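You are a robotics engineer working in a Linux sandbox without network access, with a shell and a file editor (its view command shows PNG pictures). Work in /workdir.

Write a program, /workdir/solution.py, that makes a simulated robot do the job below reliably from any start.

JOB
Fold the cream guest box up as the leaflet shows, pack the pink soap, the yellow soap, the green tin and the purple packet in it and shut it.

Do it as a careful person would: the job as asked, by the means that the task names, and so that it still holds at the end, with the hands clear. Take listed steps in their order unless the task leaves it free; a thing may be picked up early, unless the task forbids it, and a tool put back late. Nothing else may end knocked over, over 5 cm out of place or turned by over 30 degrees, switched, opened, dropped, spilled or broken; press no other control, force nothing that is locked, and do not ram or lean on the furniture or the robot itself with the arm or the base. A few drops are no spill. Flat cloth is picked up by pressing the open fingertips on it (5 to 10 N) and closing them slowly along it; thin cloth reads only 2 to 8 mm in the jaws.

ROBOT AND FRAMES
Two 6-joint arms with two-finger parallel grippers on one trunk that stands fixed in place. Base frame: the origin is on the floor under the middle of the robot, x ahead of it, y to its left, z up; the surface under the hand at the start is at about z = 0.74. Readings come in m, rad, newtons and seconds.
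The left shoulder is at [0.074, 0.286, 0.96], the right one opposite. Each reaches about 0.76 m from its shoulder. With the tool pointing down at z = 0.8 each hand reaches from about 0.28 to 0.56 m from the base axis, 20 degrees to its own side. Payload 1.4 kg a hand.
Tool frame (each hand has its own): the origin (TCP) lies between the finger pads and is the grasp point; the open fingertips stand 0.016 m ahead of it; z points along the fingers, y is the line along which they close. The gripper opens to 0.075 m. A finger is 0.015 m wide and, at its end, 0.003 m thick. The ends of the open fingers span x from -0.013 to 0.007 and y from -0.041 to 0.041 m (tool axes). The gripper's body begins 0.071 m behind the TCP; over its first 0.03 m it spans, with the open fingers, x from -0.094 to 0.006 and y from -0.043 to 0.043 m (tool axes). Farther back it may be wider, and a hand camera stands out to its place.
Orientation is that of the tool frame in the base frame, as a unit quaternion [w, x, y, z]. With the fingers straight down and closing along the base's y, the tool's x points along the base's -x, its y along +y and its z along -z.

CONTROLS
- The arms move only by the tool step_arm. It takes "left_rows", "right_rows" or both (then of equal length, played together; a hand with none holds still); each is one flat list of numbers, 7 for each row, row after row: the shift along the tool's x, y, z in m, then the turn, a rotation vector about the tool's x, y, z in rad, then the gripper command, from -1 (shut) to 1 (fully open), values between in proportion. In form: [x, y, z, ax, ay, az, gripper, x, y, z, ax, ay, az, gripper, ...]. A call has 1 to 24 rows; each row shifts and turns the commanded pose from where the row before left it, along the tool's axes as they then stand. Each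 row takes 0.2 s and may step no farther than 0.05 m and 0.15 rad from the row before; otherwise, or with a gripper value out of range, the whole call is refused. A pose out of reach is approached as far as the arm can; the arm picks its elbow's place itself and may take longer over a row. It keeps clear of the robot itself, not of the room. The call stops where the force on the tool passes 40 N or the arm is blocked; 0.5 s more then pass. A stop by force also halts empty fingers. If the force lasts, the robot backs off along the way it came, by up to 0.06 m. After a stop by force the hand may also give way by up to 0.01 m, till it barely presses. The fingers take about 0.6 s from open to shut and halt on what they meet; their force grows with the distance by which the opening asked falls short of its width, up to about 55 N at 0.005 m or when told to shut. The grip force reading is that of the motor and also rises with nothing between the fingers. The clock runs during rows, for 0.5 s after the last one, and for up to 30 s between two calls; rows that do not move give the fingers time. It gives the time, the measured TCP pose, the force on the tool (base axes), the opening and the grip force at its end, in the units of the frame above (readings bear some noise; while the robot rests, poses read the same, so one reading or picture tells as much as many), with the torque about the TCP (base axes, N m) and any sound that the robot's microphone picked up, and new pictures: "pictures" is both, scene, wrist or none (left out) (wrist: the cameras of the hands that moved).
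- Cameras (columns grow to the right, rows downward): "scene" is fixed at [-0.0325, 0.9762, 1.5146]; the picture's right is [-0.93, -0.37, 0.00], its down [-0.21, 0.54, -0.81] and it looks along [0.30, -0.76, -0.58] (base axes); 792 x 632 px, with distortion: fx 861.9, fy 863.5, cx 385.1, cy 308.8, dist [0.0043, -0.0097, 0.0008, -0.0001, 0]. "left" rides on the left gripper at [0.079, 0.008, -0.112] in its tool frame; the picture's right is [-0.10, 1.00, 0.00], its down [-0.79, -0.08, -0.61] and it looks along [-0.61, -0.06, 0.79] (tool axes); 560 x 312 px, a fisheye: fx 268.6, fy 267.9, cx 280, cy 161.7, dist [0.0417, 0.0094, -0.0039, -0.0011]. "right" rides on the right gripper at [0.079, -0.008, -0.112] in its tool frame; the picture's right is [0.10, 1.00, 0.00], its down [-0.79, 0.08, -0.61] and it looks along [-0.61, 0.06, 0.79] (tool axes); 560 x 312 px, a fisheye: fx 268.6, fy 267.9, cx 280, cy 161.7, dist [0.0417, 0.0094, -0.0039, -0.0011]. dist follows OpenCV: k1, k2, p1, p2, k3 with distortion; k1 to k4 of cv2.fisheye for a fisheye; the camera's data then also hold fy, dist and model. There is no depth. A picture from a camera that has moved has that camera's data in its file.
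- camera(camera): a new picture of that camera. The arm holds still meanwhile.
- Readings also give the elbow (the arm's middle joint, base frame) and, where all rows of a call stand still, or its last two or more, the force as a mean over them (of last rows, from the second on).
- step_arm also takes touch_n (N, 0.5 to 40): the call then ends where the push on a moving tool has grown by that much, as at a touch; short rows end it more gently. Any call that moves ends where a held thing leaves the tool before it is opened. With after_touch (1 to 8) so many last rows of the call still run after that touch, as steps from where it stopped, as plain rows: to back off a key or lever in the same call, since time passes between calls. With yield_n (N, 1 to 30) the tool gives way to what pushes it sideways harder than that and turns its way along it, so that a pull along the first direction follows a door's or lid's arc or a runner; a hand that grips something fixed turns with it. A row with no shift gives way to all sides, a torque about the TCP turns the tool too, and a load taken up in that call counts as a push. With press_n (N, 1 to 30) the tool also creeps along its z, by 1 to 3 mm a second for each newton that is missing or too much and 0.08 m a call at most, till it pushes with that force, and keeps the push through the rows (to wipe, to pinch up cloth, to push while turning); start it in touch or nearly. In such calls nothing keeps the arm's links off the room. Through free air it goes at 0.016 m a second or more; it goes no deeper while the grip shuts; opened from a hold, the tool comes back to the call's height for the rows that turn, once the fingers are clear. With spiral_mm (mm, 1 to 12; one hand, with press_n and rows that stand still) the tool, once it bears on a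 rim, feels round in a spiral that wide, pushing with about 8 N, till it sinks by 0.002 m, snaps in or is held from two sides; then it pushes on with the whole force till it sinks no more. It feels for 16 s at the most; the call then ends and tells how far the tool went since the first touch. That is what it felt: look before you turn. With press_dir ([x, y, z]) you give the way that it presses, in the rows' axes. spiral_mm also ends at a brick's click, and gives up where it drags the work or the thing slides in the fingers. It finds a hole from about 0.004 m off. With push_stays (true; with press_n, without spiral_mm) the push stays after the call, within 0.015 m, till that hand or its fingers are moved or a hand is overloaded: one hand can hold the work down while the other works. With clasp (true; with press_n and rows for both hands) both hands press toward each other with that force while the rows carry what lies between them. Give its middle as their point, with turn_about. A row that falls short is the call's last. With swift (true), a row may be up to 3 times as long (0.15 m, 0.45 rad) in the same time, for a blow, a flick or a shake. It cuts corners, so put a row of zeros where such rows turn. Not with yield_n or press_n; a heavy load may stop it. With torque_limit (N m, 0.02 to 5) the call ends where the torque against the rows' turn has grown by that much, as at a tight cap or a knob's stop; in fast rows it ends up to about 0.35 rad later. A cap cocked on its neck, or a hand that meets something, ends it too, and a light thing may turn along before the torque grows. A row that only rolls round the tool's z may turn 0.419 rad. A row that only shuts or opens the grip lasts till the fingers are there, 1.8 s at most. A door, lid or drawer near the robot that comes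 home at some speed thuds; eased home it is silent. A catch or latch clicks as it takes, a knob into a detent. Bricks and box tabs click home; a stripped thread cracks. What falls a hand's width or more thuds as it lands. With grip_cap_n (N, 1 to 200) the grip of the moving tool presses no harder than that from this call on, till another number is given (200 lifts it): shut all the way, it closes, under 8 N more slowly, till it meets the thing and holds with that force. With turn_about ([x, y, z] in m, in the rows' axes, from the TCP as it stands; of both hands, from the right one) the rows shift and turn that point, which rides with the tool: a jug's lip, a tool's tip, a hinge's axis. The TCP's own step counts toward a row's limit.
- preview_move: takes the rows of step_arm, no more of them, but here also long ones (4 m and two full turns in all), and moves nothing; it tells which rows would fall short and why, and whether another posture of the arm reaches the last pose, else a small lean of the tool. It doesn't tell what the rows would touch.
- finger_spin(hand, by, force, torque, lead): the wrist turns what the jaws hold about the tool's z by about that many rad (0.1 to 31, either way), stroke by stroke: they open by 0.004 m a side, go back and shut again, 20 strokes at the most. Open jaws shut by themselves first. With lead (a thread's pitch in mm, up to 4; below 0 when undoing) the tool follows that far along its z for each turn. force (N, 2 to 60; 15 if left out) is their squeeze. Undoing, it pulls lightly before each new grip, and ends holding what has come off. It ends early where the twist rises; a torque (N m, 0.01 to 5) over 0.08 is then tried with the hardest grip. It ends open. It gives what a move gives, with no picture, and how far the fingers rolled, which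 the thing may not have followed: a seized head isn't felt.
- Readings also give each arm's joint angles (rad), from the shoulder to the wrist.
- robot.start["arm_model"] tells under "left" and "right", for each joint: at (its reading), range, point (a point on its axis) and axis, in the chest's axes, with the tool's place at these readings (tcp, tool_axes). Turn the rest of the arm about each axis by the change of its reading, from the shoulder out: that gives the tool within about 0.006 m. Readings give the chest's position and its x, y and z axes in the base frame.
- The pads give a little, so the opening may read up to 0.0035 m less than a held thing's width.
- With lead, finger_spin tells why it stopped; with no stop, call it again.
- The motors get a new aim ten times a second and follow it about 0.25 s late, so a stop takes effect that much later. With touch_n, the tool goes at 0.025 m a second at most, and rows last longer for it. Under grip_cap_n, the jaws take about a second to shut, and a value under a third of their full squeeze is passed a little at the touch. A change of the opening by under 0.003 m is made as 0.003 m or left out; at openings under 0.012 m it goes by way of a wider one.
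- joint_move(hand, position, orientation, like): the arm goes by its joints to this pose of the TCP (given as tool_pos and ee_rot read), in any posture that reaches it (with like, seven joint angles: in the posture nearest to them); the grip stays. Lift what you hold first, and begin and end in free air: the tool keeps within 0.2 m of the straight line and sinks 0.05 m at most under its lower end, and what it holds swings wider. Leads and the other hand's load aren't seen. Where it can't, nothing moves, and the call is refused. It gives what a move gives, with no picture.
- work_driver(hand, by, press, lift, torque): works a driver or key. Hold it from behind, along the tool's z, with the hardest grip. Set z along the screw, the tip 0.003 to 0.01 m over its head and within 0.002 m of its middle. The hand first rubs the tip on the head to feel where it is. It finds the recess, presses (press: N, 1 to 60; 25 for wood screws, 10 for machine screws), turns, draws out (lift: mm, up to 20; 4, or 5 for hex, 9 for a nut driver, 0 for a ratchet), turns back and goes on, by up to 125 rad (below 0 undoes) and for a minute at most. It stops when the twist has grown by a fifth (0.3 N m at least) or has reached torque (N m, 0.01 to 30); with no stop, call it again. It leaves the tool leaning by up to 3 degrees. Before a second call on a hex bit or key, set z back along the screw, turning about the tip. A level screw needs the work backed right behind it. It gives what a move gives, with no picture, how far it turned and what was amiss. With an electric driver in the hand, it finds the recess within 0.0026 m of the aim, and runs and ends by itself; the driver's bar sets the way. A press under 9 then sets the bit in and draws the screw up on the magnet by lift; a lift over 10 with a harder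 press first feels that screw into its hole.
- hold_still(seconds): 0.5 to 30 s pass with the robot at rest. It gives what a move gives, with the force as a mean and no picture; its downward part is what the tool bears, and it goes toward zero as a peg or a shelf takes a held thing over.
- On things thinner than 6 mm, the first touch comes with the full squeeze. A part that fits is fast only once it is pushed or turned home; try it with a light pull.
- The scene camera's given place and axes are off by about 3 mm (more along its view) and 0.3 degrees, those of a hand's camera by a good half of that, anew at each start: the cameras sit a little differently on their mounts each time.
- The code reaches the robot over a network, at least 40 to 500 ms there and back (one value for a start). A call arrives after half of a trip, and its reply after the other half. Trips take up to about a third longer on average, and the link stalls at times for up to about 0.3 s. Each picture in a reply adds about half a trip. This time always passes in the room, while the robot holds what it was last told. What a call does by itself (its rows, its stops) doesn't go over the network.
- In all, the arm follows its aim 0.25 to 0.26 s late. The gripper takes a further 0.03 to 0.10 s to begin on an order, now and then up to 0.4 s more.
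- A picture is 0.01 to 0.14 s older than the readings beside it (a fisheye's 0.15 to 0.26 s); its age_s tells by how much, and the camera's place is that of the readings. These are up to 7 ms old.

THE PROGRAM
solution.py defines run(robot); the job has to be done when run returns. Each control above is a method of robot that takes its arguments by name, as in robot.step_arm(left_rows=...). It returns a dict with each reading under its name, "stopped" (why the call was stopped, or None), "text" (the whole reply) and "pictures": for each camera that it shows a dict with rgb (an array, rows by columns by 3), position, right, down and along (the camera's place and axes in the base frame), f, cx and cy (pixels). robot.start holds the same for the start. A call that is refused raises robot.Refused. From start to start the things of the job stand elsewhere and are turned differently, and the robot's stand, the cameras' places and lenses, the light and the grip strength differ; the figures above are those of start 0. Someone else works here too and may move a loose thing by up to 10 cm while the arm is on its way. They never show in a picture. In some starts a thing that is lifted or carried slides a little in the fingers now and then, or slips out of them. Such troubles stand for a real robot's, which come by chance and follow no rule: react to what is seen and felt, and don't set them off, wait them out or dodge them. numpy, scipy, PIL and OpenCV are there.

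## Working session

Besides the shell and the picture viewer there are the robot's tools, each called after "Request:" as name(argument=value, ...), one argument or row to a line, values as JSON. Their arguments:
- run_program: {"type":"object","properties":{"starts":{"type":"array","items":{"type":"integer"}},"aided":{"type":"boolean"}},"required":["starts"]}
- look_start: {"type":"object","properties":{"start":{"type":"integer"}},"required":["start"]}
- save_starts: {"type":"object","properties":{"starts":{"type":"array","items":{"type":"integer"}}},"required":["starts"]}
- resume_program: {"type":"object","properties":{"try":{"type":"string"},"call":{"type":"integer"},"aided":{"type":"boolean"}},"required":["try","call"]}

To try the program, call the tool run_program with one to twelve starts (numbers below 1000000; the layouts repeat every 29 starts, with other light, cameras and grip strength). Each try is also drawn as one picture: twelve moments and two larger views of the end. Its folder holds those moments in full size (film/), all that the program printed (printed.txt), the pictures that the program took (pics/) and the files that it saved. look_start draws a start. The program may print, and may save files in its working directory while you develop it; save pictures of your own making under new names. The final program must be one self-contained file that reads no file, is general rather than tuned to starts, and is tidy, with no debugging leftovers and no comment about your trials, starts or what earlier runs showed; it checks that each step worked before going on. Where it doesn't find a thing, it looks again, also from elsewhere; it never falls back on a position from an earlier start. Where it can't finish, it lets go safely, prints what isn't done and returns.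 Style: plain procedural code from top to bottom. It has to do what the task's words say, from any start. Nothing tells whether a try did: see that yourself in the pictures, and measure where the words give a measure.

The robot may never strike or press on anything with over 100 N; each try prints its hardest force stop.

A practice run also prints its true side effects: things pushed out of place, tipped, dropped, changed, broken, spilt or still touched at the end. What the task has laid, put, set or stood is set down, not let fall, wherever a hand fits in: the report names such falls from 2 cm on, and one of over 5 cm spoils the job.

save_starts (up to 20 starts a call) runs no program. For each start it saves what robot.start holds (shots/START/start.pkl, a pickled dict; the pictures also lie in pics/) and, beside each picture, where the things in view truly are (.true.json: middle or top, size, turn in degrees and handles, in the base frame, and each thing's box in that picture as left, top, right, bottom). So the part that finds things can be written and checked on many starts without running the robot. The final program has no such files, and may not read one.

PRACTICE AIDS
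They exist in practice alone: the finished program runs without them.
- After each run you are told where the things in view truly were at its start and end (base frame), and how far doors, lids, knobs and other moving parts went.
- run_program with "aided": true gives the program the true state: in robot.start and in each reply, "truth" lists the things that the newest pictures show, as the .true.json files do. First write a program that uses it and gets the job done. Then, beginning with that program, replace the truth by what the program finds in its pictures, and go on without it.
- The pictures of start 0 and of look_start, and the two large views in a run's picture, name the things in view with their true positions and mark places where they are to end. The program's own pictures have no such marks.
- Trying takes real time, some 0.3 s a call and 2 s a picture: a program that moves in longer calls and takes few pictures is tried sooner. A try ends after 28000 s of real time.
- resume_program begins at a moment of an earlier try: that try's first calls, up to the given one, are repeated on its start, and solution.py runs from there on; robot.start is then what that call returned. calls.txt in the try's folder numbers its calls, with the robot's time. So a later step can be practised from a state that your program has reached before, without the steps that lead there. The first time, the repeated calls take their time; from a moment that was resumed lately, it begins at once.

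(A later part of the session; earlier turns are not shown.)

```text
truly, parts that move: cream guest box back wall turns from 90 (shut) to 0 (open) degrees: -0 at the start, -0.2 to 90.7 on the way, 87 at the end; cream guest box right back ear turns from 90 (shut) to 0 (open) degrees: 0 at the start, -33.6 to 146.2 on the way, 89.3 at the end; cream guest box lid turns from 90 (shut) to 0 (open) degrees: 0 at the start, -3.1 to 96.1 on the way, 96.1 at the end; cream guest box right lid wing turns from 90 (shut) to 0 (open) degrees: 0 at the start, 0 to 154.4 on the way, 91.3 at the end; cream guest box right side turns from 90 (shut) to 0 (open) degrees: 0 at the start, 0 to 149.5 on the way, 90 at the end; cream guest box left back ear turns from 90 (shut) to 0 (open) degrees: 0 at the start, -6.4 to 146.2 on the way, 89.3 at the end; cream guest box left lid wing turns from 90 (shut) to 0 (open) degrees: 0 at the start, 0 to 155.1 on the way, 91.9 at the end; cream guest box lid flap turns from 90 (shut) to 0 (open) degrees: 0 at the start, -17.3 to 98 on the way, 83.2 at the end
turn_up was stopped: the right side is not between the fingers
pack was stopped: the green tin is not between the fingers
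the box is folded, packed and shut

start 245: the program ran to its end; ended at 1379 s after 772 calls; force stops 1, the hardest at 40 N; side effects: none; picture: runs/088_start245/film.png
truly, at the start (base frame, m): cream guest box middle [0.391, 0.182, 0.741], turned -30.0 degrees; pink soap middle [0.397, -0.226, 0.756], turned 19.0 degrees; cream guest box inside top [0.391, 0.184, 0.743], turned -30.0 degrees; yellow soap middle [0.476, -0.199, 0.756], turned 19.0 degrees; green tin middle [0.372, -0.154, 0.755], turned 19.0 degrees; purple packet middle [0.451, -0.127, 0.756], turned 19.0 degrees; cream guest box inner wall middle [0.324, 0.069, 0.741], turned to 0.0 degrees (shut 90.0, open 0.0); cream guest box wall top middle [0.335, 0.088, 0.741], turned to -0.0 degrees (shut 90.0, open 0.0); cream guest box left front ear middle [0.255, 0.16, 0.741], turned to -0.0 degrees (shut 90.0, open 0.0); cream guest box front wall middle [0.347, 0.108, 0.741], turned to -0.0 degrees (shut 90.0, open 0.0); cream guest box left side middle [0.299, 0.236, 0.741], turned to 0.0 degrees (shut 90.0, open 0.0); damp guest towel middle [0.402, -0.672, 0.775], its own corners [[0.493, -0.641, 0.763], [0.394, -0.586, 0.763], [0.244, -0.764, 0.763], [0.499, -0.778, 0.764]], 49% lying open; cream guest box right front ear middle [0.438, 0.053, 0.741], turned to -0.0 degrees (shut 90.0, open 0.0); muddy handkerchief middle [0.047, -0.632, 0.761], its own corners [[0.167, -0.552, 0.761], [-0.026, -0.512, 0.761], [-0.067, -0.707, 0.761], [0.126, -0.747, 0.761]], 100% lying open; cream guest box right side middle [0.482, 0.129, 0.741], turned to 0.0 degrees (shut 90.0, open 0.0); cream guest box left back ear middle [0.342, 0.31, 0.741], turned to 0.0 degrees (shut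 90.0, open 0.0)
truly, at the end (base frame, m): cream guest box middle [0.387, 0.077, 0.741], turned -8.0 degrees; cream guest box inside top [0.387, 0.078, 0.743], turned -8.0 degrees; cherry wood tray middle [0.424, -0.177, 0.746], turned 19.0 degrees; cream guest box wall top middle [0.379, 0.014, 0.78], turned to 95.0 degrees (shut 90.0, open 0.0); cream guest box front wall middle [0.378, 0.01, 0.761], turned to 89.3 degrees (shut 90.0, open 0.0); cream guest box left front ear middle [0.317, 0.022, 0.761], turned to 89.5 degrees (shut 90.0, open 0.0); cream guest box left back ear middle [0.332, 0.148, 0.761], turned to 89.3 degrees (shut 90.0, open 0.0); cream guest box inner wall middle [0.379, 0.017, 0.761], turned to 84.0 degrees (shut 90.0, open 0.0); cream guest box back wall middle [0.396, 0.144, 0.761], turned to 87.0 degrees (shut 90.0, open 0.0); cream guest box left lid wing middle [0.307, 0.093, 0.763], turned to 91.6 degrees (shut 90.0, open 0.0); cream guest box left side middle [0.301, 0.088, 0.761], turned to 89.7 degrees (shut 90.0, open 0.0); cream guest box lid middle [0.388, 0.084, 0.777], turned to 96.1 degrees (shut 90.0, open 0.0); cream guest box right side middle [0.473, 0.065, 0.761], turned to 89.7 degrees (shut 90.0, open 0.0)
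truly, parts that move: cream guest box inner wall turns from 90 (shut) to 0 (open) degrees: 0 at the start, 0 to 109.3 on the way, 84 at the end; cream guest box wall top turns from 90 (shut) to 0 (open) degrees: -0 at the start, -0.1 to 98.3 on the way, 95 at the end; cream guest box left front ear turns from 90 (shut) to 0 (open) degrees: -0 at the start, -12.4 to 146.5 on the way, 89.5 at the end; cream guest box front wall turns from 90 (shut) to 0 (open) degrees: -0 at the start, -1.4 to 90.3 on the way, 89.3 at the end; cream guest box left side turns from 90 (shut) to 0 (open) degrees: 0 at the start, 0 to 142.1 on the way, 89.7 at the end; cream guest box right front ear turns from 90 (shut) to 0 (open) degrees: -0 at the start, -24.7 to 147 on the way, 89.5 at the end; cream guest box right side turns from 90 (shut) to 0 (open) degrees: 0 at the start, 0 to 146.7 on the way, 89.7 at the end; cream guest box left back ear turns from 90 (shut) to 0 (open) degrees: 0 at the start, -12.8 to 146.5 on the way, 89.3 at the end
turn_up was stopped: the right side is not between the fingers
raise_front was stopped: stopped in row 7 (left hand): the force on the tool passed its limit at 40 N (the readings are from after the stop)
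pack was stopped: the green tin is not between the fingers
the box is folded, packed and shut

start 246: the program ran to its end; ended at 1314 s after 709 calls; force stops 0; side effects: none; picture: runs/088_start246/film.png
truly, at the start (base frame, m): cream guest box middle [0.366, 0.147, 0.741], turned 31.0 degrees; pink soap middle [0.307, -0.222, 0.756], turned 52.0 degrees; cream guest box inside top [0.365, 0.148, 0.743], turned 31.0 degrees; yellow soap middle [0.359, -0.156, 0.756], turned 52.0 degrees; green tin middle [0.248, -0.175, 0.755], turned 52.0 degrees; purple packet middle [0.3, -0.109, 0.756], turned 52.0 degrees; cherry wood tray middle [0.303, -0.166, 0.746], turned 52.0 degrees; cream guest box left side middle [0.275, 0.092, 0.741], turned to 0.0 degrees (shut 90.0, open 0.0); cream guest box left back ear middle [0.231, 0.165, 0.741], turned to 0.0 degrees (shut 90.0, open 0.0); cream guest box left front ear middle [0.321, 0.017, 0.741], turned to -0.0 degrees (shut 90.0, open 0.0); cream guest box back wall middle [0.322, 0.221, 0.741], turned to -0.0 degrees (shut 90.0, open 0.0); cream guest box left lid wing middle [0.196, 0.242, 0.741], turned to 0.0 degrees (shut 90.0, open 0.0); cream guest box front wall middle [0.411, 0.073, 0.741], turned to -0.0 degrees (shut 90.0, open 0.0); cream guest box wall top middle [0.423, 0.053, 0.741], turned to -0.0 degrees (shut 90.0, open 0.0); cream guest box inner wall middle [0.434, 0.034, 0.741], turned to 0.0 degrees (shut 90.0, open 0.0); cream guest box lid middle [0.28, 0.29, 0.741], turned to 0.0 degrees (shut 90.0, open 0.0)
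truly, at the end (base frame, m): cream guest box middle [0.375, 0.096, 0.741], turned -4.0 degrees; cream guest box inside top [0.375, 0.098, 0.743], turned -4.0 degrees; cherry wood tray middle [0.303, -0.166, 0.746], turned 52.0 degrees; cream guest box back wall middle [0.38, 0.164, 0.761], turned to 87.0 degrees (shut 90.0, open 0.0); cream guest box wall top middle [0.371, 0.033, 0.78], turned to 95.0 degrees (shut 90.0, open 0.0); cream guest box front wall middle [0.37, 0.03, 0.761], turned to 89.3 degrees (shut 90.0, open 0.0); cream guest box left front ear middle [0.309, 0.038, 0.761], turned to 89.5 degrees (shut 90.0, open 0.0); cream guest box inner wall middle [0.371, 0.037, 0.761], turned to 84.0 degrees (shut 90.0, open 0.0); cream guest box left lid wing middle [0.294, 0.108, 0.763], turned to 91.7 degrees (shut 90.0, open 0.0); cream guest box left side middle [0.289, 0.103, 0.761], turned to 90.2 degrees (shut 90.0, open 0.0); cream guest box lid middle [0.376, 0.104, 0.777], turned to 96.1 degrees (shut 90.0, open 0.0); damp guest towel middle [0.352, -0.622, 0.775], its own corners [[0.443, -0.591, 0.763], [0.344, -0.536, 0.763], [0.194, -0.714, 0.763], [0.449, -0.728, 0.764]], 49% lying open; cream guest box right side middle [0.462, 0.09, 0.761], turned to 89.7 degrees (shut 90.0, open 0.0)
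truly, parts that move: cream guest box left side turns from 90 (shut) to 0 (open) degrees: 0 at the start, 0 to 142.9 on the way, 90.2 at the end; cream guest box left back ear turns from 90 (shut) to 0 (open) degrees: 0 at the start, -14.6 to 146.7 on the way, 89.3 at the end; cream guest box left front ear turns from 90 (shut) to 0 (open) degrees: -0 at the start, -14.2 to 146.4 on the way, 89.5 at the end; cream guest box back wall turns from 90 (shut) to 0 (open) degrees: -0 at the start, -0.2 to 90.7 on the way, 87 at the end; cream guest box left lid wing turns from 90 (shut) to 0 (open) degrees: 0 at the start, 0 to 154.7 on the way, 91.7 at the end; cream guest box front wall turns from 90 (shut) to 0 (open) degrees: -0 at the start, -1.1 to 90.5 on the way, 89.3 at the end; cream guest box wall top turns from 90 (shut) to 0 (open) degrees: -0 at the start, -0.2 to 98.1 on the way, 95 at the end; cream guest box inner wall turns from 90 (shut) to 0 (open) degrees: 0 at the start, -3.8 to 109.8 on the way, 84 at the end
the box is folded, packed and shut

start 247: the program ran to its end; ended at 1258 s after 725 calls; force stops 0; side effects: none; picture: runs/088_start247/film.png
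truly, at the start (base frame, m): cream guest box middle [0.442, 0.07, 0.741], turned 33.0 degrees; pink soap middle [0.506, -0.255, 0.756], turned 87.0 degrees; cream guest box inside top [0.441, 0.071, 0.743], turned 33.0 degrees; yellow soap middle [0.51, -0.171, 0.756], turned 87.0 degrees; green tin middle [0.43, -0.251, 0.755], turned 87.0 degrees; purple packet middle [0.434, -0.167, 0.756], turned 87.0 degrees; cream guest box left back ear middle [0.307, 0.085, 0.741], turned to 0.0 degrees (shut 90.0, open 0.0); cream guest box left side middle [0.352, 0.012, 0.741], turned to 0.0 degrees (shut 90.0, open 0.0); cream guest box left lid wing middle [0.269, 0.161, 0.741], turned to 0.0 degrees (shut 90.0, open 0.0); cream guest box left front ear middle [0.399, -0.061, 0.741], turned to -0.0 degrees (shut 90.0, open 0.0); cherry wood tray middle [0.47, -0.211, 0.746], turned 87.0 degrees; cream guest box back wall middle [0.395, 0.142, 0.741], turned to -0.0 degrees (shut 90.0, open 0.0); cream guest box lid middle [0.352, 0.211, 0.741], turned to 0.0 degrees (shut 90.0, open 0.0); cream guest box front wall middle [0.488, -0.003, 0.741], turned to -0.0 degrees (shut 90.0, open 0.0); cream guest box wall top middle [0.5, -0.023, 0.741], turned to -0.0 degrees (shut 90.0, open 0.0); cream guest box lid flap middle [0.311, 0.275, 0.741], turned to 0.0 degrees (shut 90.0, open 0.0)
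truly, at the end (base frame, m): cream guest box middle [0.378, 0.086, 0.741], turned -9.0 degrees; cream guest box inside top [0.378, 0.088, 0.743], turned -9.0 degrees; cherry wood tray middle [0.47, -0.211, 0.746], turned 87.0 degrees; cream guest box left back ear middle [0.324, 0.159, 0.761], turned to 89.3 degrees (shut 90.0, open 0.0); cream guest box wall top middle [0.368, 0.023, 0.78], turned to 95.0 degrees (shut 90.0, open 0.0); cream guest box front wall middle [0.367, 0.02, 0.761], turned to 89.3 degrees (shut 90.0, open 0.0); cream guest box left front ear middle [0.306, 0.033, 0.761], turned to 89.5 degrees (shut 90.0, open 0.0); cream guest box inner wall middle [0.368, 0.027, 0.761], turned to 84.0 degrees (shut 90.0, open 0.0); cream guest box back wall middle [0.388, 0.153, 0.761], turned to 87.0 degrees (shut 90.0, open 0.0); cream guest box right front ear middle [0.429, 0.014, 0.761], turned to 89.5 degrees (shut 90.0, open 0.0); cream guest box left lid wing middle [0.298, 0.104, 0.763], turned to 91.9 degrees (shut 90.0, open 0.0); cream guest box left side middle [0.292, 0.1, 0.761], turned to 89.9 degrees (shut 90.0, open 0.0); cream guest box lid middle [0.379, 0.093, 0.777], turned to 96.1 degrees (shut 90.0, open 0.0); cream guest box right side middle [0.463, 0.073, 0.761], turned to 89.7 degrees (shut 90.0, open 0.0); cream guest box right lid wing middle [0.459, 0.079, 0.763], turned to 91.6 degrees (shut 90.0, open 0.0)
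truly, parts that move: cream guest box left back ear turns from 90 (shut) to 0 (open) degrees: 0 at the start, -13 to 146.8 on the way, 89.3 at the end; cream guest box left side turns from 90 (shut) to 0 (open) degrees: 0 at the start, 0 to 142.2 on the way, 89.9 at the end; cream guest box left lid wing turns from 90 (shut) to 0 (open) degrees: 0 at the start, 0 to 154.9 on the way, 91.9 at the end; cream guest box left front ear turns from 90 (shut) to 0 (open) degrees: -0 at the start, -12.7 to 146.8 on the way, 89.5 at the end; cream guest box back wall turns from 90 (shut) to 0 (open) degrees: -0 at the start, -0.2 to 90.7 on the way, 87 at the end; cream guest box lid turns from 90 (shut) to 0 (open) degrees: 0 at the start, 0 to 96.1 on the way, 96.1 at the end; cream guest box front wall turns from 90 (shut) to 0 (open) degrees: -0 at the start, -2.5 to 90.3 on the way, 89.3 at the end; cream guest box wall top turns from 90 (shut) to 0 (open) degrees: -0 at the start, -0.1 to 98.1 on the way, 95 at the end
the box is folded, packed and shut

start 248: the program ran to its end; ended at 1772 s after 824 calls; force stops 0; side effects: none; picture: runs/088_start248/film.png
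truly, at the start (base frame, m): cream guest box middle [0.517, 0.135, 0.741], turned -22.0 degrees; pink soap middle [0.378, -0.156, 0.756], turned -46.0 degrees; cream guest box inside top [0.518, 0.137, 0.743], turned -22.0 degrees; yellow soap middle [0.437, -0.216, 0.756], turned -46.0 degrees; green tin middle [0.432, -0.102, 0.755], turned -46.0 degrees; purple packet middle [0.491, -0.162, 0.756], turned -46.0 degrees; cherry wood tray middle [0.435, -0.159, 0.746], turned -46.0 degrees; cream guest box left front ear middle [0.386, 0.094, 0.741], turned to -0.0 degrees (shut 90.0, open 0.0); cream guest box inner wall middle [0.468, 0.013, 0.741], turned to 0.0 degrees (shut 90.0, open 0.0); cream guest box wall top middle [0.477, 0.034, 0.741], turned to -0.0 degrees (shut 90.0, open 0.0); cream guest box left side middle [0.419, 0.175, 0.741], turned to 0.0 degrees (shut 90.0, open 0.0); cream guest box front wall middle [0.485, 0.055, 0.741], turned to -0.0 degrees (shut 90.0, open 0.0); cream guest box right front ear middle [0.583, 0.014, 0.741], turned to -0.0 degrees (shut 90.0, open 0.0); cream guest box left back ear middle [0.451, 0.254, 0.741], turned to 0.0 degrees (shut 90.0, open 0.0); cream guest box back wall middle [0.55, 0.215, 0.741], turned to -0.0 degrees (shut 90.0, open 0.0); cream guest box right side middle [0.616, 0.095, 0.741], turned to 0.0 degrees (shut 90.0, open 0.0)
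truly, at the end (base frame, m): cream guest box middle [0.388, 0.08, 0.741], turned -8.0 degrees; cream guest box inside top [0.389, 0.082, 0.743], turned -8.0 degrees; cherry wood tray middle [0.435, -0.159, 0.746], turned -46.0 degrees; cream guest box wall top middle [0.379, 0.017, 0.78], turned to 95.0 degrees (shut 90.0, open 0.0); cream guest box front wall middle [0.379, 0.014, 0.761], turned to 89.3 degrees (shut 90.0, open 0.0); cream guest box left front ear middle [0.317, 0.027, 0.761], turned to 89.5 degrees (shut 90.0, open 0.0); cream guest box inner wall middle [0.38, 0.021, 0.761], turned to 83.9 degrees (shut 90.0, open 0.0); cream guest box back wall middle [0.398, 0.147, 0.761], turned to 87.0 degrees (shut 90.0, open 0.0); cream guest box left lid wing middle [0.308, 0.097, 0.763], turned to 92.3 degrees (shut 90.0, open 0.0); cream guest box left side middle [0.303, 0.093, 0.761], turned to 89.9 degrees (shut 90.0, open 0.0); cream guest box lid middle [0.389, 0.087, 0.777], turned to 96.1 degrees (shut 90.0, open 0.0); muddy handkerchief middle [0.147, -0.582, 0.761], its own corners [[0.267, -0.502, 0.761], [0.074, -0.462, 0.761], [0.033, -0.657, 0.761], [0.226, -0.697, 0.761]], 100% lying open; cream guest box right side middle [0.474, 0.068, 0.761], turned to 89.7 degrees (shut 90.0, open 0.0); damp guest towel middle [0.502, -0.622, 0.775], its own corners [[0.593, -0.591, 0.763], [0.494, -0.536, 0.763], [0.344, -0.714, 0.763], [0.599, -0.728, 0.764]], 49% lying open
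truly, parts that move: cream guest box left front ear turns from 90 (shut) to 0 (open) degrees: -0 at the start, -11.5 to 146.5 on the way, 89.5 at the end; cream guest box inner wall turns from 90 (shut) to 0 (open) degrees: 0 at the start, -0.6 to 111.1 on the way, 83.9 at the end; cream guest box wall top turns from 90 (shut) to 0 (open) degrees: -0 at the start, -0.2 to 98 on the way, 95 at the end; cream guest box left side turns from 90 (shut) to 0 (open) degrees: 0 at the start, 0 to 141.6 on the way, 89.9 at the end; cream guest box front wall turns from 90 (shut) to 0 (open) degrees: -0 at the start, -1.6 to 90.4 on the way, 89.3 at the end; cream guest box right front ear turns from 90 (shut) to 0 (open) degrees: -0 at the start, -20.5 to 146.9 on the way, 89.5 at the end; cream guest box left back ear turns from 90 (shut) to 0 (open) degrees: 0 at the start, -11.9 to 146.3 on the way, 89.3 at the end; cream guest box back wall turns from 90 (shut) to 0 (open) degrees: -0 at the start, -0.2 to 90.7 on the way, 87 at the end
the box is folded, packed and shut

start 249: the program ran to its end; ended at 1349 s after 774 calls; force stops 0; side effects: none; picture: runs/088_start249/film.png
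truly, at the start (base frame, m): cream guest box middle [0.329, 0.206, 0.741], turned -15.0 degrees; pink soap middle [0.459, -0.147, 0.756], turned 139.0 degrees; cream guest box inside top [0.33, 0.208, 0.743], turned -15.0 degrees; yellow soap middle [0.395, -0.092, 0.756], turned 139.0 degrees; green tin middle [0.409, -0.204, 0.755], turned 139.0 degrees; purple packet middle [0.345, -0.15, 0.756], turned 139.0 degrees; damp guest towel middle [0.352, -0.622, 0.775], its own corners [[0.443, -0.591, 0.763], [0.344, -0.536, 0.763], [0.194, -0.714, 0.763], [0.449, -0.728, 0.764]], 49% lying open; cream guest box front wall middle [0.308, 0.123, 0.741], turned to -0.0 degrees (shut 90.0, open 0.0); cream guest box wall top middle [0.302, 0.101, 0.741], turned to -0.0 degrees (shut 90.0, open 0.0); cream guest box inner wall middle [0.296, 0.079, 0.741], turned to 0.0 degrees (shut 90.0, open 0.0); cream guest box left front ear middle [0.205, 0.148, 0.741], turned to -0.0 degrees (shut 90.0, open 0.0); cream guest box left side middle [0.227, 0.233, 0.741], turned to 0.0 degrees (shut 90.0, open 0.0); cream guest box right front ear middle [0.41, 0.095, 0.741], turned to -0.0 degrees (shut 90.0, open 0.0); cream guest box back wall middle [0.351, 0.29, 0.741], turned to -0.0 degrees (shut 90.0, open 0.0); cream guest box right side middle [0.432, 0.18, 0.741], turned to 0.0 degrees (shut 90.0, open 0.0); cream guest box left back ear middle [0.248, 0.316, 0.741], turned to 0.0 degrees (shut 90.0, open 0.0)
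truly, at the end (base frame, m): cream guest box middle [0.352, 0.086, 0.741], turned -10.0 degrees; cream guest box inside top [0.352, 0.087, 0.743], turned -10.0 degrees; cherry wood tray middle [0.402, -0.148, 0.746], turned 139.0 degrees; cream guest box left back ear middle [0.299, 0.159, 0.761], turned to 89.3 degrees (shut 90.0, open 0.0); cream guest box wall top middle [0.341, 0.023, 0.78], turned to 95.0 degrees (shut 90.0, open 0.0); cream guest box front wall middle [0.341, 0.02, 0.761], turned to 89.3 degrees (shut 90.0, open 0.0); cream guest box back wall middle [0.363, 0.152, 0.761], turned to 87.0 degrees (shut 90.0, open 0.0); cream guest box inner wall middle [0.342, 0.027, 0.761], turned to 84.0 degrees (shut 90.0, open 0.0); cream guest box left front ear middle [0.28, 0.034, 0.761], turned to 89.5 degrees (shut 90.0, open 0.0); guest box leaflet middle [0.609, 0.284, 0.873], turned -98.0 degrees; cream guest box left lid wing middle [0.272, 0.105, 0.763], turned to 92.5 degrees (shut 90.0, open 0.0); cream guest box left side middle [0.267, 0.1, 0.761], turned to 90.0 degrees (shut 90.0, open 0.0); cream guest box lid middle [0.353, 0.093, 0.777], turned to 96.1 degrees (shut 90.0, open 0.0); cream guest box right side middle [0.437, 0.071, 0.761], turned to 89.7 degrees (shut 90.0, open 0.0); damp guest towel middle [0.352, -0.622, 0.775], its own corners [[0.443, -0.591, 0.763], [0.344, -0.536, 0.763], [0.194, -0.714, 0.763], [0.449, -0.728, 0.764]], 49% lying open
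truly, parts that move: cream guest box front wall turns from 90 (shut) to 0 (open) degrees: -0 at the start, -2 to 90 on the way, 89.3 at the end; cream guest box wall top turns from 90 (shut) to 0 (open) degrees: -0 at the start, -0.1 to 98 on the way, 95 at the end; cream guest box inner wall turns from 90 (shut) to 0 (open) degrees: 0 at the start, -2.3 to 110.9 on the way, 84 at the end; cream guest box left front ear turns from 90 (shut) to 0 (open) degrees: -0 at the start, -21.8 to 146.4 on the way, 89.5 at the end; cream guest box left side turns from 90 (shut) to 0 (open) degrees: 0 at the start, 0 to 145.6 on the way, 90 at the end; cream guest box right front ear turns from 90 (shut) to 0 (open) degrees: -0 at the start, -20.7 to 147.1 on the way, 89.5 at the end; cream guest box back wall turns from 90 (shut) to 0 (open) degrees: -0 at the start, -0.3 to 90.7 on the way, 87 at the end; cream guest box right side turns from 90 (shut) to 0 (open) degrees: 0 at the start, 0 to 145.2 on the way, 89.7 at the end
the box is folded, packed and shut

start 250: the program ran to its end; ended at 1268 s after 722 calls; force stops 0; side effects: none; picture: runs/088_start250/film.png
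truly, at the start (base frame, m): cream guest box middle [0.404, 0.163, 0.741], turned -18.0 degrees; pink soap middle [0.381, -0.235, 0.756], turned 46.0 degrees; cream guest box inside top [0.405, 0.165, 0.743], turned -18.0 degrees; yellow soap middle [0.439, -0.175, 0.756], turned 46.0 degrees; green tin middle [0.326, -0.183, 0.755], turned 46.0 degrees; purple packet middle [0.384, -0.122, 0.756], turned 46.0 degrees; cream guest box left front ear middle [0.277, 0.113, 0.741], turned to -0.0 degrees (shut 90.0, open 0.0); cherry wood tray middle [0.383, -0.179, 0.746], turned 46.0 degrees; cream guest box left side middle [0.303, 0.196, 0.741], turned to 0.0 degrees (shut 90.0, open 0.0); cream guest box wall top middle [0.371, 0.059, 0.741], turned to -0.0 degrees (shut 90.0, open 0.0); cream guest box inner wall middle [0.364, 0.038, 0.741], turned to 0.0 degrees (shut 90.0, open 0.0); cream guest box front wall middle [0.378, 0.081, 0.741], turned to -0.0 degrees (shut 90.0, open 0.0); cream guest box left back ear middle [0.33, 0.277, 0.741], turned to 0.0 degrees (shut 90.0, open 0.0); cream guest box right front ear middle [0.478, 0.047, 0.741], turned to -0.0 degrees (shut 90.0, open 0.0); cream guest box back wall middle [0.431, 0.245, 0.741], turned to -0.0 degrees (shut 90.0, open 0.0); cream guest box right side middle [0.505, 0.13, 0.741], turned to 0.0 degrees (shut 90.0, open 0.0)
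truly, at the end (base frame, m): cream guest box middle [0.374, 0.093, 0.741], turned -5.0 degrees; cream guest box inside top [0.375, 0.095, 0.743], turned -5.0 degrees; cherry wood tray middle [0.383, -0.179, 0.746], turned 46.0 degrees; cream guest box wall top middle [0.369, 0.03, 0.78], turned to 95.0 degrees (shut 90.0, open 0.0); cream guest box back wall middle [0.381, 0.16, 0.761], turned to 87.0 degrees (shut 90.0, open 0.0); cream guest box front wall middle [0.368, 0.026, 0.761], turned to 89.3 degrees (shut 90.0, open 0.0); cream guest box left front ear middle [0.307, 0.035, 0.761], turned to 89.5 degrees (shut 90.0, open 0.0); cream guest box inner wall middle [0.369, 0.033, 0.761], turned to 83.9 degrees (shut 90.0, open 0.0); cream guest box left lid wing middle [0.294, 0.106, 0.763], turned to 91.8 degrees (shut 90.0, open 0.0); cream guest box left side middle [0.288, 0.101, 0.761], turned to 89.9 degrees (shut 90.0, open 0.0); cream guest box lid middle [0.375, 0.1, 0.777], turned to 96.1 degrees (shut 90.0, open 0.0); cream guest box right side middle [0.461, 0.085, 0.761], turned to 89.8 degrees (shut 90.0, open 0.0); damp guest towel middle [0.402, -0.622, 0.775], its own corners [[0.493, -0.591, 0.763], [0.394, -0.536, 0.763], [0.244, -0.714, 0.763], [0.499, -0.728, 0.764]], 49% lying open
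truly, parts that move: cream guest box left front ear turns from 90 (shut) to 0 (open) degrees: -0 at the start, -11.6 to 146.4 on the way, 89.5 at the end; cream guest box left side turns from 90 (shut) to 0 (open) degrees: 0 at the start, 0 to 141.7 on the way, 89.9 at the end; cream guest box wall top turns from 90 (shut) to 0 (open) degrees: -0 at the start, -0.1 to 98 on the way, 95 at the end; cream guest box inner wall turns from 90 (shut) to 0 (open) degrees: 0 at the start, -5.1 to 110.4 on the way, 83.9 at the end; cream guest box front wall turns from 90 (shut) to 0 (open) degrees: -0 at the start, -0.8 to 90.3 on the way, 89.3 at the end; cream guest box left back ear turns from 90 (shut) to 0 (open) degrees: 0 at the start, -12 to 147 on the way, 89.3 at the end; cream guest box right front ear turns from 90 (shut) to 0 (open) degrees: -0 at the start, -27.8 to 146.7 on the way, 89.5 at the end; cream guest box back wall turns from 90 (shut) to 0 (open) degrees: -0 at the start, -0.2 to 90.7 on the way, 87 at the end
the box is folded, packed and shut

start 251: the program ran to its end; ended at 1629 s after 771 calls; force stops 0; side effects: none; picture: runs/088_start251/film.png
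truly, at the start (base frame, m): cream guest box middle [0.505, 0.178, 0.741], turned -4.0 degrees; pink soap middle [0.417, -0.152, 0.756], turned 69.0 degrees; cream guest box inside top [0.505, 0.179, 0.743], turned -4.0 degrees; yellow soap middle [0.446, -0.073, 0.756], turned 69.0 degrees; green tin middle [0.346, -0.125, 0.755], turned 69.0 degrees; purple packet middle [0.375, -0.046, 0.756], turned 69.0 degrees; cream guest box left front ear middle [0.393, 0.098, 0.741], turned to -0.0 degrees (shut 90.0, open 0.0); cream guest box left side middle [0.399, 0.185, 0.741], turned to 0.0 degrees (shut 90.0, open 0.0); cherry wood tray middle [0.396, -0.099, 0.746], turned 69.0 degrees; cream guest box left back ear middle [0.405, 0.27, 0.741], turned to 0.0 degrees (shut 90.0, open 0.0); cream guest box front wall middle [0.499, 0.091, 0.741], turned to -0.0 degrees (shut 90.0, open 0.0); cream guest box wall top middle [0.497, 0.069, 0.741], turned to -0.0 degrees (shut 90.0, open 0.0); cream guest box inner wall middle [0.495, 0.046, 0.741], turned to 0.0 degrees (shut 90.0, open 0.0); cream guest box back wall middle [0.511, 0.264, 0.741], turned to -0.0 degrees (shut 90.0, open 0.0); cream guest box left lid wing middle [0.421, 0.354, 0.741], turned to 0.0 degrees (shut 90.0, open 0.0); cream guest box right front ear middle [0.604, 0.083, 0.741], turned to -0.0 degrees (shut 90.0, open 0.0)
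truly, at the end (base frame, m): cream guest box middle [0.38, 0.13, 0.741], turned -2.0 degrees; cream guest box inside top [0.38, 0.131, 0.743], turned -2.0 degrees; cherry wood tray middle [0.396, -0.099, 0.746], turned 69.0 degrees; cream guest box back wall middle [0.383, 0.197, 0.761], turned to 87.0 degrees (shut 90.0, open 0.0); cream guest box left lid wing middle [0.299, 0.138, 0.763], turned to 91.8 degrees (shut 90.0, open 0.0); cream guest box lid middle [0.38, 0.137, 0.777], turned to 96.1 degrees (shut 90.0, open 0.0); cream guest box left side middle [0.294, 0.133, 0.761], turned to 90.3 degrees (shut 90.0, open 0.0); cream guest box wall top middle [0.378, 0.066, 0.78], turned to 95.0 degrees (shut 90.0, open 0.0); cream guest box left front ear middle [0.315, 0.069, 0.761], turned to 89.5 degrees (shut 90.0, open 0.0); cream guest box front wall middle [0.377, 0.063, 0.761], turned to 89.3 degrees (shut 90.0, open 0.0); cream guest box inner wall middle [0.378, 0.07, 0.761], turned to 84.0 degrees (shut 90.0, open 0.0); cream guest box right side middle [0.467, 0.126, 0.761], turned to 89.7 degrees (shut 90.0, open 0.0); muddy handkerchief middle [0.147, -0.582, 0.761], its own corners [[0.267, -0.502, 0.761], [0.074, -0.462, 0.761], [0.033, -0.657, 0.761], [0.226, -0.697, 0.761]], 100% lying open; damp guest towel middle [0.502, -0.622, 0.775], its own corners [[0.593, -0.591, 0.763], [0.494, -0.536, 0.763], [0.344, -0.714, 0.763], [0.599, -0.728, 0.764]], 49% lying open
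truly, parts that move: cream guest box left front ear turns from 90 (shut) to 0 (open) degrees: -0 at the start, -9.3 to 146.3 on the way, 89.5 at the end; cream guest box left side turns from 90 (shut) to 0 (open) degrees: 0 at the start, 0 to 140.6 on the way, 90.3 at the end; cream guest box left back ear turns from 90 (shut) to 0 (open) degrees: 0 at the start, -9.7 to 146.6 on the way, 89.3 at the end; cream guest box front wall turns from 90 (shut) to 0 (open) degrees: -0 at the start, -1.5 to 90.7 on the way, 89.3 at the end; cream guest box wall top turns from 90 (shut) to 0 (open) degrees: -0 at the start, -0.1 to 98 on the way, 95 at the end; cream guest box inner wall turns from 90 (shut) to 0 (open) degrees: 0 at the start, -3.1 to 110.3 on the way, 84 at the end; cream guest box back wall turns from 90 (shut) to 0 (open) degrees: -0 at the start, -0.3 to 90.7 on the way, 87 at the end; cream guest box left lid wing turns from 90 (shut) to 0 (open) degrees: 0 at the start, 0 to 154.7 on the way, 91.8 at the end
pack was stopped: the pink soap has been moved
pack was stopped: the pink soap is not between the fingers
the box is folded, packed and shut

start 252: the program ran to its end; ended at 1299 s after 740 calls; force stops 0; side effects: none; picture: runs/088_start252/film.png
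truly, at the start (base frame, m): cream guest box middle [0.445, 0.122, 0.741], turned 7.0 degrees; pink soap middle [0.429, -0.233, 0.756], turned -56.0 degrees; cream guest box inside top [0.445, 0.124, 0.743], turned 7.0 degrees; yellow soap middle [0.476, -0.303, 0.756], turned -56.0 degrees; green tin middle [0.492, -0.191, 0.755], turned -56.0 degrees; purple packet middle [0.539, -0.261, 0.756], turned -56.0 degrees; cream guest box left front ear middle [0.35, 0.023, 0.741], turned to -0.0 degrees (shut 90.0, open 0.0); cream guest box left side middle [0.339, 0.11, 0.741], turned to 0.0 degrees (shut 90.0, open 0.0); cherry wood tray middle [0.484, -0.247, 0.746], turned -56.0 degrees; cream guest box left back ear middle [0.329, 0.195, 0.741], turned to 0.0 degrees (shut 90.0, open 0.0); cream guest box front wall middle [0.455, 0.037, 0.741], turned to -0.0 degrees (shut 90.0, open 0.0); cream guest box wall top middle [0.458, 0.014, 0.741], turned to -0.0 degrees (shut 90.0, open 0.0); cream guest box inner wall middle [0.46, -0.008, 0.741], turned to 0.0 degrees (shut 90.0, open 0.0); cream guest box back wall middle [0.434, 0.208, 0.741], turned to -0.0 degrees (shut 90.0, open 0.0); cream guest box left lid wing middle [0.329, 0.279, 0.741], turned to 0.0 degrees (shut 90.0, open 0.0); cream guest box right front ear middle [0.56, 0.048, 0.741], turned to -0.0 degrees (shut 90.0, open 0.0)
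truly, at the end (base frame, m): cream guest box middle [0.384, 0.104, 0.741], turned -3.0 degrees; cream guest box inside top [0.384, 0.105, 0.743], turned -3.0 degrees; cherry wood tray middle [0.484, -0.247, 0.746], turned -56.0 degrees; cream guest box back wall middle [0.387, 0.171, 0.761], turned to 87.0 degrees (shut 90.0, open 0.0); cream guest box wall top middle [0.381, 0.04, 0.78], turned to 95.0 degrees (shut 90.0, open 0.0); cream guest box left front ear middle [0.319, 0.043, 0.761], turned to 89.5 degrees (shut 90.0, open 0.0); cream guest box front wall middle [0.381, 0.037, 0.761], turned to 89.3 degrees (shut 90.0, open 0.0); cream guest box inner wall middle [0.381, 0.044, 0.761], turned to 84.0 degrees (shut 90.0, open 0.0); cream guest box left lid wing middle [0.303, 0.113, 0.763], turned to 92.4 degrees (shut 90.0, open 0.0); cream guest box left side middle [0.297, 0.108, 0.761], turned to 90.0 degrees (shut 90.0, open 0.0); cream guest box lid middle [0.384, 0.111, 0.777], turned to 96.1 degrees (shut 90.0, open 0.0); cream guest box right side middle [0.47, 0.1, 0.761], turned to 89.7 degrees (shut 90.0, open 0.0)
truly, parts that move: cream guest box left front ear turns from 90 (shut) to 0 (open) degrees: -0 at the start, -7.1 to 146.8 on the way, 89.5 at the end; cream guest box left side turns from 90 (shut) to 0 (open) degrees: 0 at the start, 0 to 139.6 on the way, 90 at the end; cream guest box left back ear turns from 90 (shut) to 0 (open) degrees: 0 at the start, -7.5 to 146.7 on the way, 89.3 at the end; cream guest box front wall turns from 90 (shut) to 0 (open) degrees: -0 at the start, -1.9 to 90 on the way, 89.3 at the end; cream guest box wall top turns from 90 (shut) to 0 (open) degrees: -0 at the start, -0.1 to 98.2 on the way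, 95 at the end; cream guest box inner wall turns from 90 (shut) to 0 (open) degrees: 0 at the start, -4.7 to 110.3 on the way, 84 at the end; cream guest box back wall turns from 90 (shut) to 0 (open) degrees: -0 at the start, -0.2 to 90.7 on the way, 87 at the end; cream guest box left lid wing turns from 90 (shut) to 0 (open) degrees: 0 at the start, 0 to 155.8 on the way, 92.4 at the end
the box is folded, packed and shut

start 253: the program ran to its end; ended at 1276 s after 728 calls; force stops 0; side effects: none; picture: runs/088_start253/film.png
truly, at the start (base frame, m): cream guest box middle [0.429, 0.128, 0.741], turned 27.0 degrees; pink soap middle [0.489, -0.225, 0.756], turned 141.0 degrees; cream guest box inside top [0.428, 0.129, 0.743], turned 27.0 degrees; yellow soap middle [0.424, -0.173, 0.756], turned 141.0 degrees; green tin middle [0.442, -0.285, 0.755], turned 141.0 degrees; purple packet middle [0.376, -0.232, 0.756], turned 141.0 degrees; cream guest box left side middle [0.334, 0.079, 0.741], turned to 0.0 degrees (shut 90.0, open 0.0); cream guest box left front ear middle [0.374, 0.002, 0.741], turned to -0.0 degrees (shut 90.0, open 0.0); cream guest box left back ear middle [0.296, 0.156, 0.741], turned to 0.0 degrees (shut 90.0, open 0.0); cherry wood tray middle [0.433, -0.229, 0.746], turned 141.0 degrees; cream guest box left lid wing middle [0.266, 0.235, 0.741], turned to 0.0 degrees (shut 90.0, open 0.0); cream guest box front wall middle [0.468, 0.051, 0.741], turned to -0.0 degrees (shut 90.0, open 0.0); cream guest box back wall middle [0.389, 0.205, 0.741], turned to -0.0 degrees (shut 90.0, open 0.0); cream guest box wall top middle [0.478, 0.031, 0.741], turned to -0.0 degrees (shut 90.0, open 0.0);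 cream guest box inner wall middle [0.489, 0.011, 0.741], turned to 0.0 degrees (shut 90.0, open 0.0); cream guest box lid middle [0.352, 0.277, 0.741], turned to 0.0 degrees (shut 90.0, open 0.0)
truly, at the end (base frame, m): cream guest box middle [0.372, 0.087, 0.741], turned 0.0 degrees; cream guest box inside top [0.372, 0.089, 0.743], turned 0.0 degrees; cherry wood tray middle [0.433, -0.229, 0.746], turned 141.0 degrees; cream guest box wall top middle [0.372, 0.024, 0.78], turned to 94.9 degrees (shut 90.0, open 0.0); cream guest box left front ear middle [0.31, 0.024, 0.761], turned to 89.5 degrees (shut 90.0, open 0.0); cream guest box back wall middle [0.373, 0.155, 0.761], turned to 87.0 degrees (shut 90.0, open 0.0); cream guest box front wall middle [0.372, 0.02, 0.761], turned to 89.3 degrees (shut 90.0, open 0.0); cream guest box inner wall middle [0.372, 0.027, 0.761], turned to 84.0 degrees (shut 90.0, open 0.0); cream guest box left lid wing middle [0.291, 0.093, 0.763], turned to 92.2 degrees (shut 90.0, open 0.0); cream guest box lid middle [0.372, 0.094, 0.777], turned to 96.1 degrees (shut 90.0, open 0.0); cream guest box left side middle [0.286, 0.088, 0.761], turned to 90.3 degrees (shut 90.0, open 0.0); cream guest box right side middle [0.459, 0.087, 0.761], turned to 89.7 degrees (shut 90.0, open 0.0)
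truly, parts that move: cream guest box left side turns from 90 (shut) to 0 (open) degrees: 0 at the start, 0 to 143.4 on the way, 90.3 at the end; cream guest box left front ear turns from 90 (shut) to 0 (open) degrees: -0 at the start, -16.1 to 146.9 on the way, 89.5 at the end; cream guest box left back ear turns from 90 (shut) to 0 (open) degrees: 0 at the start, -16.6 to 146.6 on the way, 89.3 at the end; cream guest box left lid wing turns from 90 (shut) to 0 (open) degrees: 0 at the start, 0 to 155.5 on the way, 92.2 at the end; cream guest box front wall turns from 90 (shut) to 0 (open) degrees: -0 at the start, -1.2 to 90.3 on the way, 89.3 at the end; cream guest box back wall turns from 90 (shut) to 0 (open) degrees: -0 at the start, -0.2 to 90.7 on the way, 87 at the end; cream guest box wall top turns from 90 (shut) to 0 (open) degrees: -0 at the start, -0.1 to 98.3 on the way, 94.9 at the end; cream guest box inner wall turns from 90 (shut) to 0 (open) degrees: 0 at the start, -0.1 to 110.6 on the way, 84 at the end
pack was stopped: the yellow soap has been moved
the box is folded, packed and shut
```

```bash
cd /workdir && export OMP_NUM_THREADS=1 OPENBLAS_NUM_THREADS=1 && cp solution.py dev/banked_088.py; cat dev/ends.py; python3 dev/ends.py 088; ls runs/088_start244 runs/088_start244/film
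```

```text
import sys, glob, cv2, numpy as np
rows = []
for d in sorted(glob.glob(f'/workdir/runs/{sys.argv[1]}_*')):
    f = sorted(glob.glob(d + '/film/*.png'))
    im = cv2.imread(f[-1]); im = cv2.resize(im, (400, 320), interpolation=cv2.INTER_AREA)
    cv2.putText(im, d.split('start')[-1], (4, 22), 0, .7, (0, 255, 255), 2); rows.append(im)
while len(rows) % 4: rows.append(np.zeros_like(rows[0]))
cv2.imwrite('/workdir/v/a.jpg', np.vstack([np.hstack(rows[i:i + 4]) for i in range(0, len(rows), 4)]))
runs/088_start244:
calls.txt
film
film.png
pics
printed.txt
solution.py

runs/088_start244/film:
00_0s.png
01_93s.png
02_260s.png
03_430s.png
04_586s.png
05_750s.png
06_877s.png
07_994s.png
08_1161s.png
09_1216s.png
10_1354s.png
11_1410s.png
```

View /workdir/v/a.jpg

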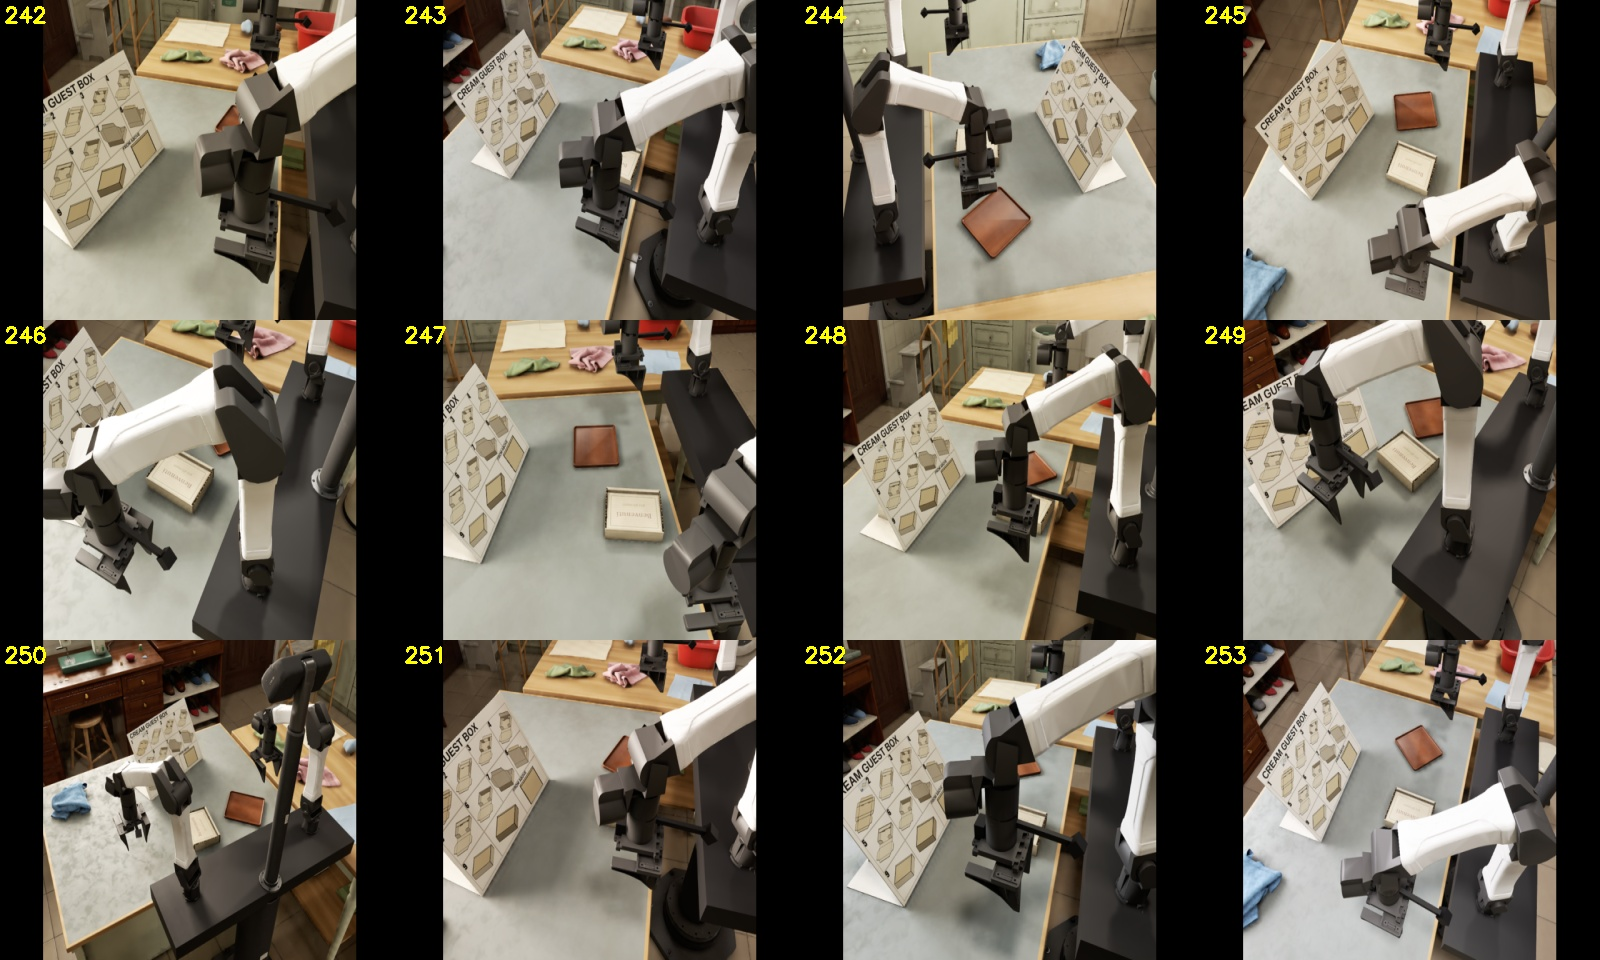

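View /workdir/runs/088_start244/film.png

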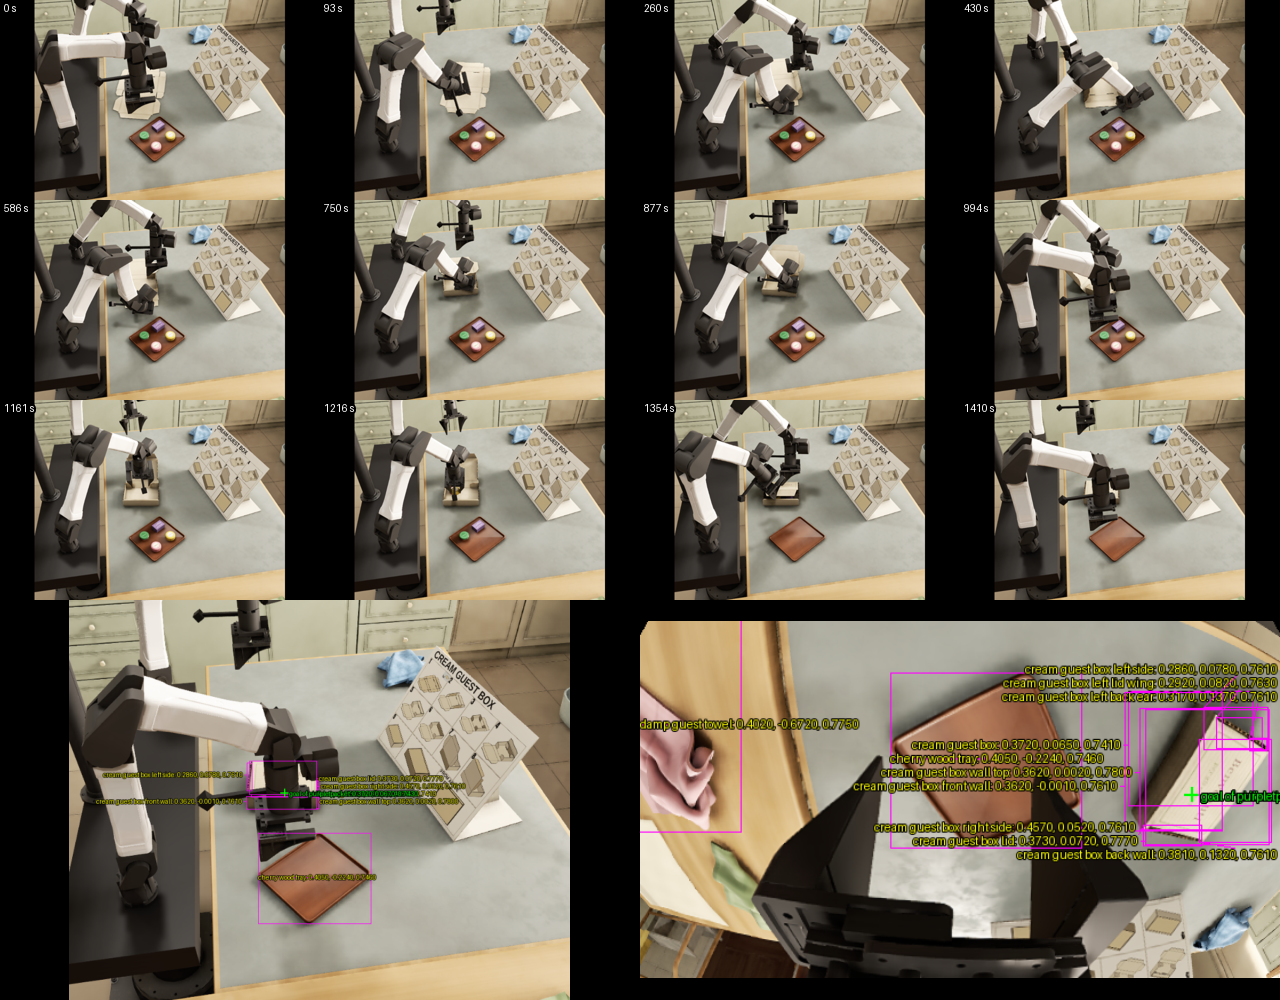

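```bash
cd /workdir && ls runs/088_start244/pics | grep png | tail -30; ls runs/088_start244/pics | grep -c png; tail -5 runs/088_start244/calls.txt | cut -c1-200; cat src/90_run.py
```

```text
699_left.png
709_right.png
710_scene.png
712_right.png
714_right.png
725_right.png
727_right.png
729_right.png
731_right.png
733_right.png
735_right.png
741_right.png
742_scene.png
743_left.png
751_right.png
753_right.png
754_scene.png
756_right.png
758_right.png
764_right.png
765_scene.png
766_left.png
773_right.png
775_right.png
787_right.png
788_scene.png
789_left.png
807_right.png
808_scene.png
809_left.png
240
771 1401.0 s camera
772 1404.5 s step_arm
773 1406.8 s step_arm
774 1408.0 s step_arm
775 1410.3 s step_arm


# ---------------------------------------------------------------------------------- the job

def clear_hands():
    for hand in HANDS:
        try:
            if arms[hand].pinning:
                unpin(hand)
            elif arms[hand].push.any() or arms[hand].squeeze or aimed_tip(hand)[0][2] < 50:
                let_go(hand)
            (x, y, _), R = aimed_tip(hand)
            if can_hold(hand, (x, y, 170), R, box.pose):
                rise(hand, 170)
            step_aside(hand)
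        except (InterruptedError, job.robot.Refused) as reason:
            print(f'the {hand} hand could not be taken aside: {reason}')


def attempt(stage, *details):
    """Carry out a stage of the job; if it fails, get both hands clear and take it up again."""
    for _ in range(2):
        try:
            return stage(*details)
        except (RuntimeError, InterruptedError) as reason:
            print(f'{stage.__name__} is begun again: {reason}')
            clear_hands()
    return stage(*details)


def fold_box():
    first = attempt(place_blank)
    attempt(stand_up, first)
    signs = sorted(SIDE, key=lambda sign: sign * first.hinge[0], reverse=True)
    for sign in signs:
        attempt(fold_side, sign)
    for sign in signs[::-1]:
        attempt(fold_ears, sign)
    attempt(fold_front)
    attempt(fold_back_wall)
    for sign in SIDE:
        attempt(fold_wing, sign)
    attempt(fold_lid_flap)


def pack_things():
    attempt(draw_box_nearer)
    for name in THINGS:
        attempt(pack_thing, name)


def run(robot):
    set_up(robot)
    to_do = ['folding the box', 'packing it', 'shutting it']
    try:
        fold_box()
        to_do.pop(0)
        pack_things()
        to_do.pop(0)
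        attempt(shut_lid)
        print('the box is folded, packed and shut')
    except (RuntimeError, InterruptedError, ValueError, robot.Refused) as reason:
        print(f'not done: {", ".join(to_do)} ({reason})')
    clear_hands()
```

```bash
cd /workdir && export OMP_NUM_THREADS=1 OPENBLAS_NUM_THREADS=1 && cat > dev/ends2.py <<'E'
import sys, glob, cv2, numpy as np
tiles=[]
for d in sorted(glob.glob(f'/workdir/runs/{sys.argv[1]}_*')):
    key=lambda f:int(f.split('/')[-1].split('_')[0])
    r=sorted(glob.glob(d+'/pics/*_right.png'),key=key)
    for f in (r[-3], r[-1]):
        im=cv2.resize(cv2.imread(f),(448,250),interpolation=cv2.INTER_AREA)
        cv2.putText(im,d.split('start')[-1],(4,22),0,.7,(0,255,255),2); tiles.append(im)
while len(tiles)%4: tiles.append(np.zeros_like(tiles[0]))
cv2.imwrite('/workdir/v/b.jpg',np.vstack([np.hstack(tiles[i:i+4]) for i in range(0,len(tiles),4)]))
E
python3 dev/ends2.py 088
```

```text
(no output)
```

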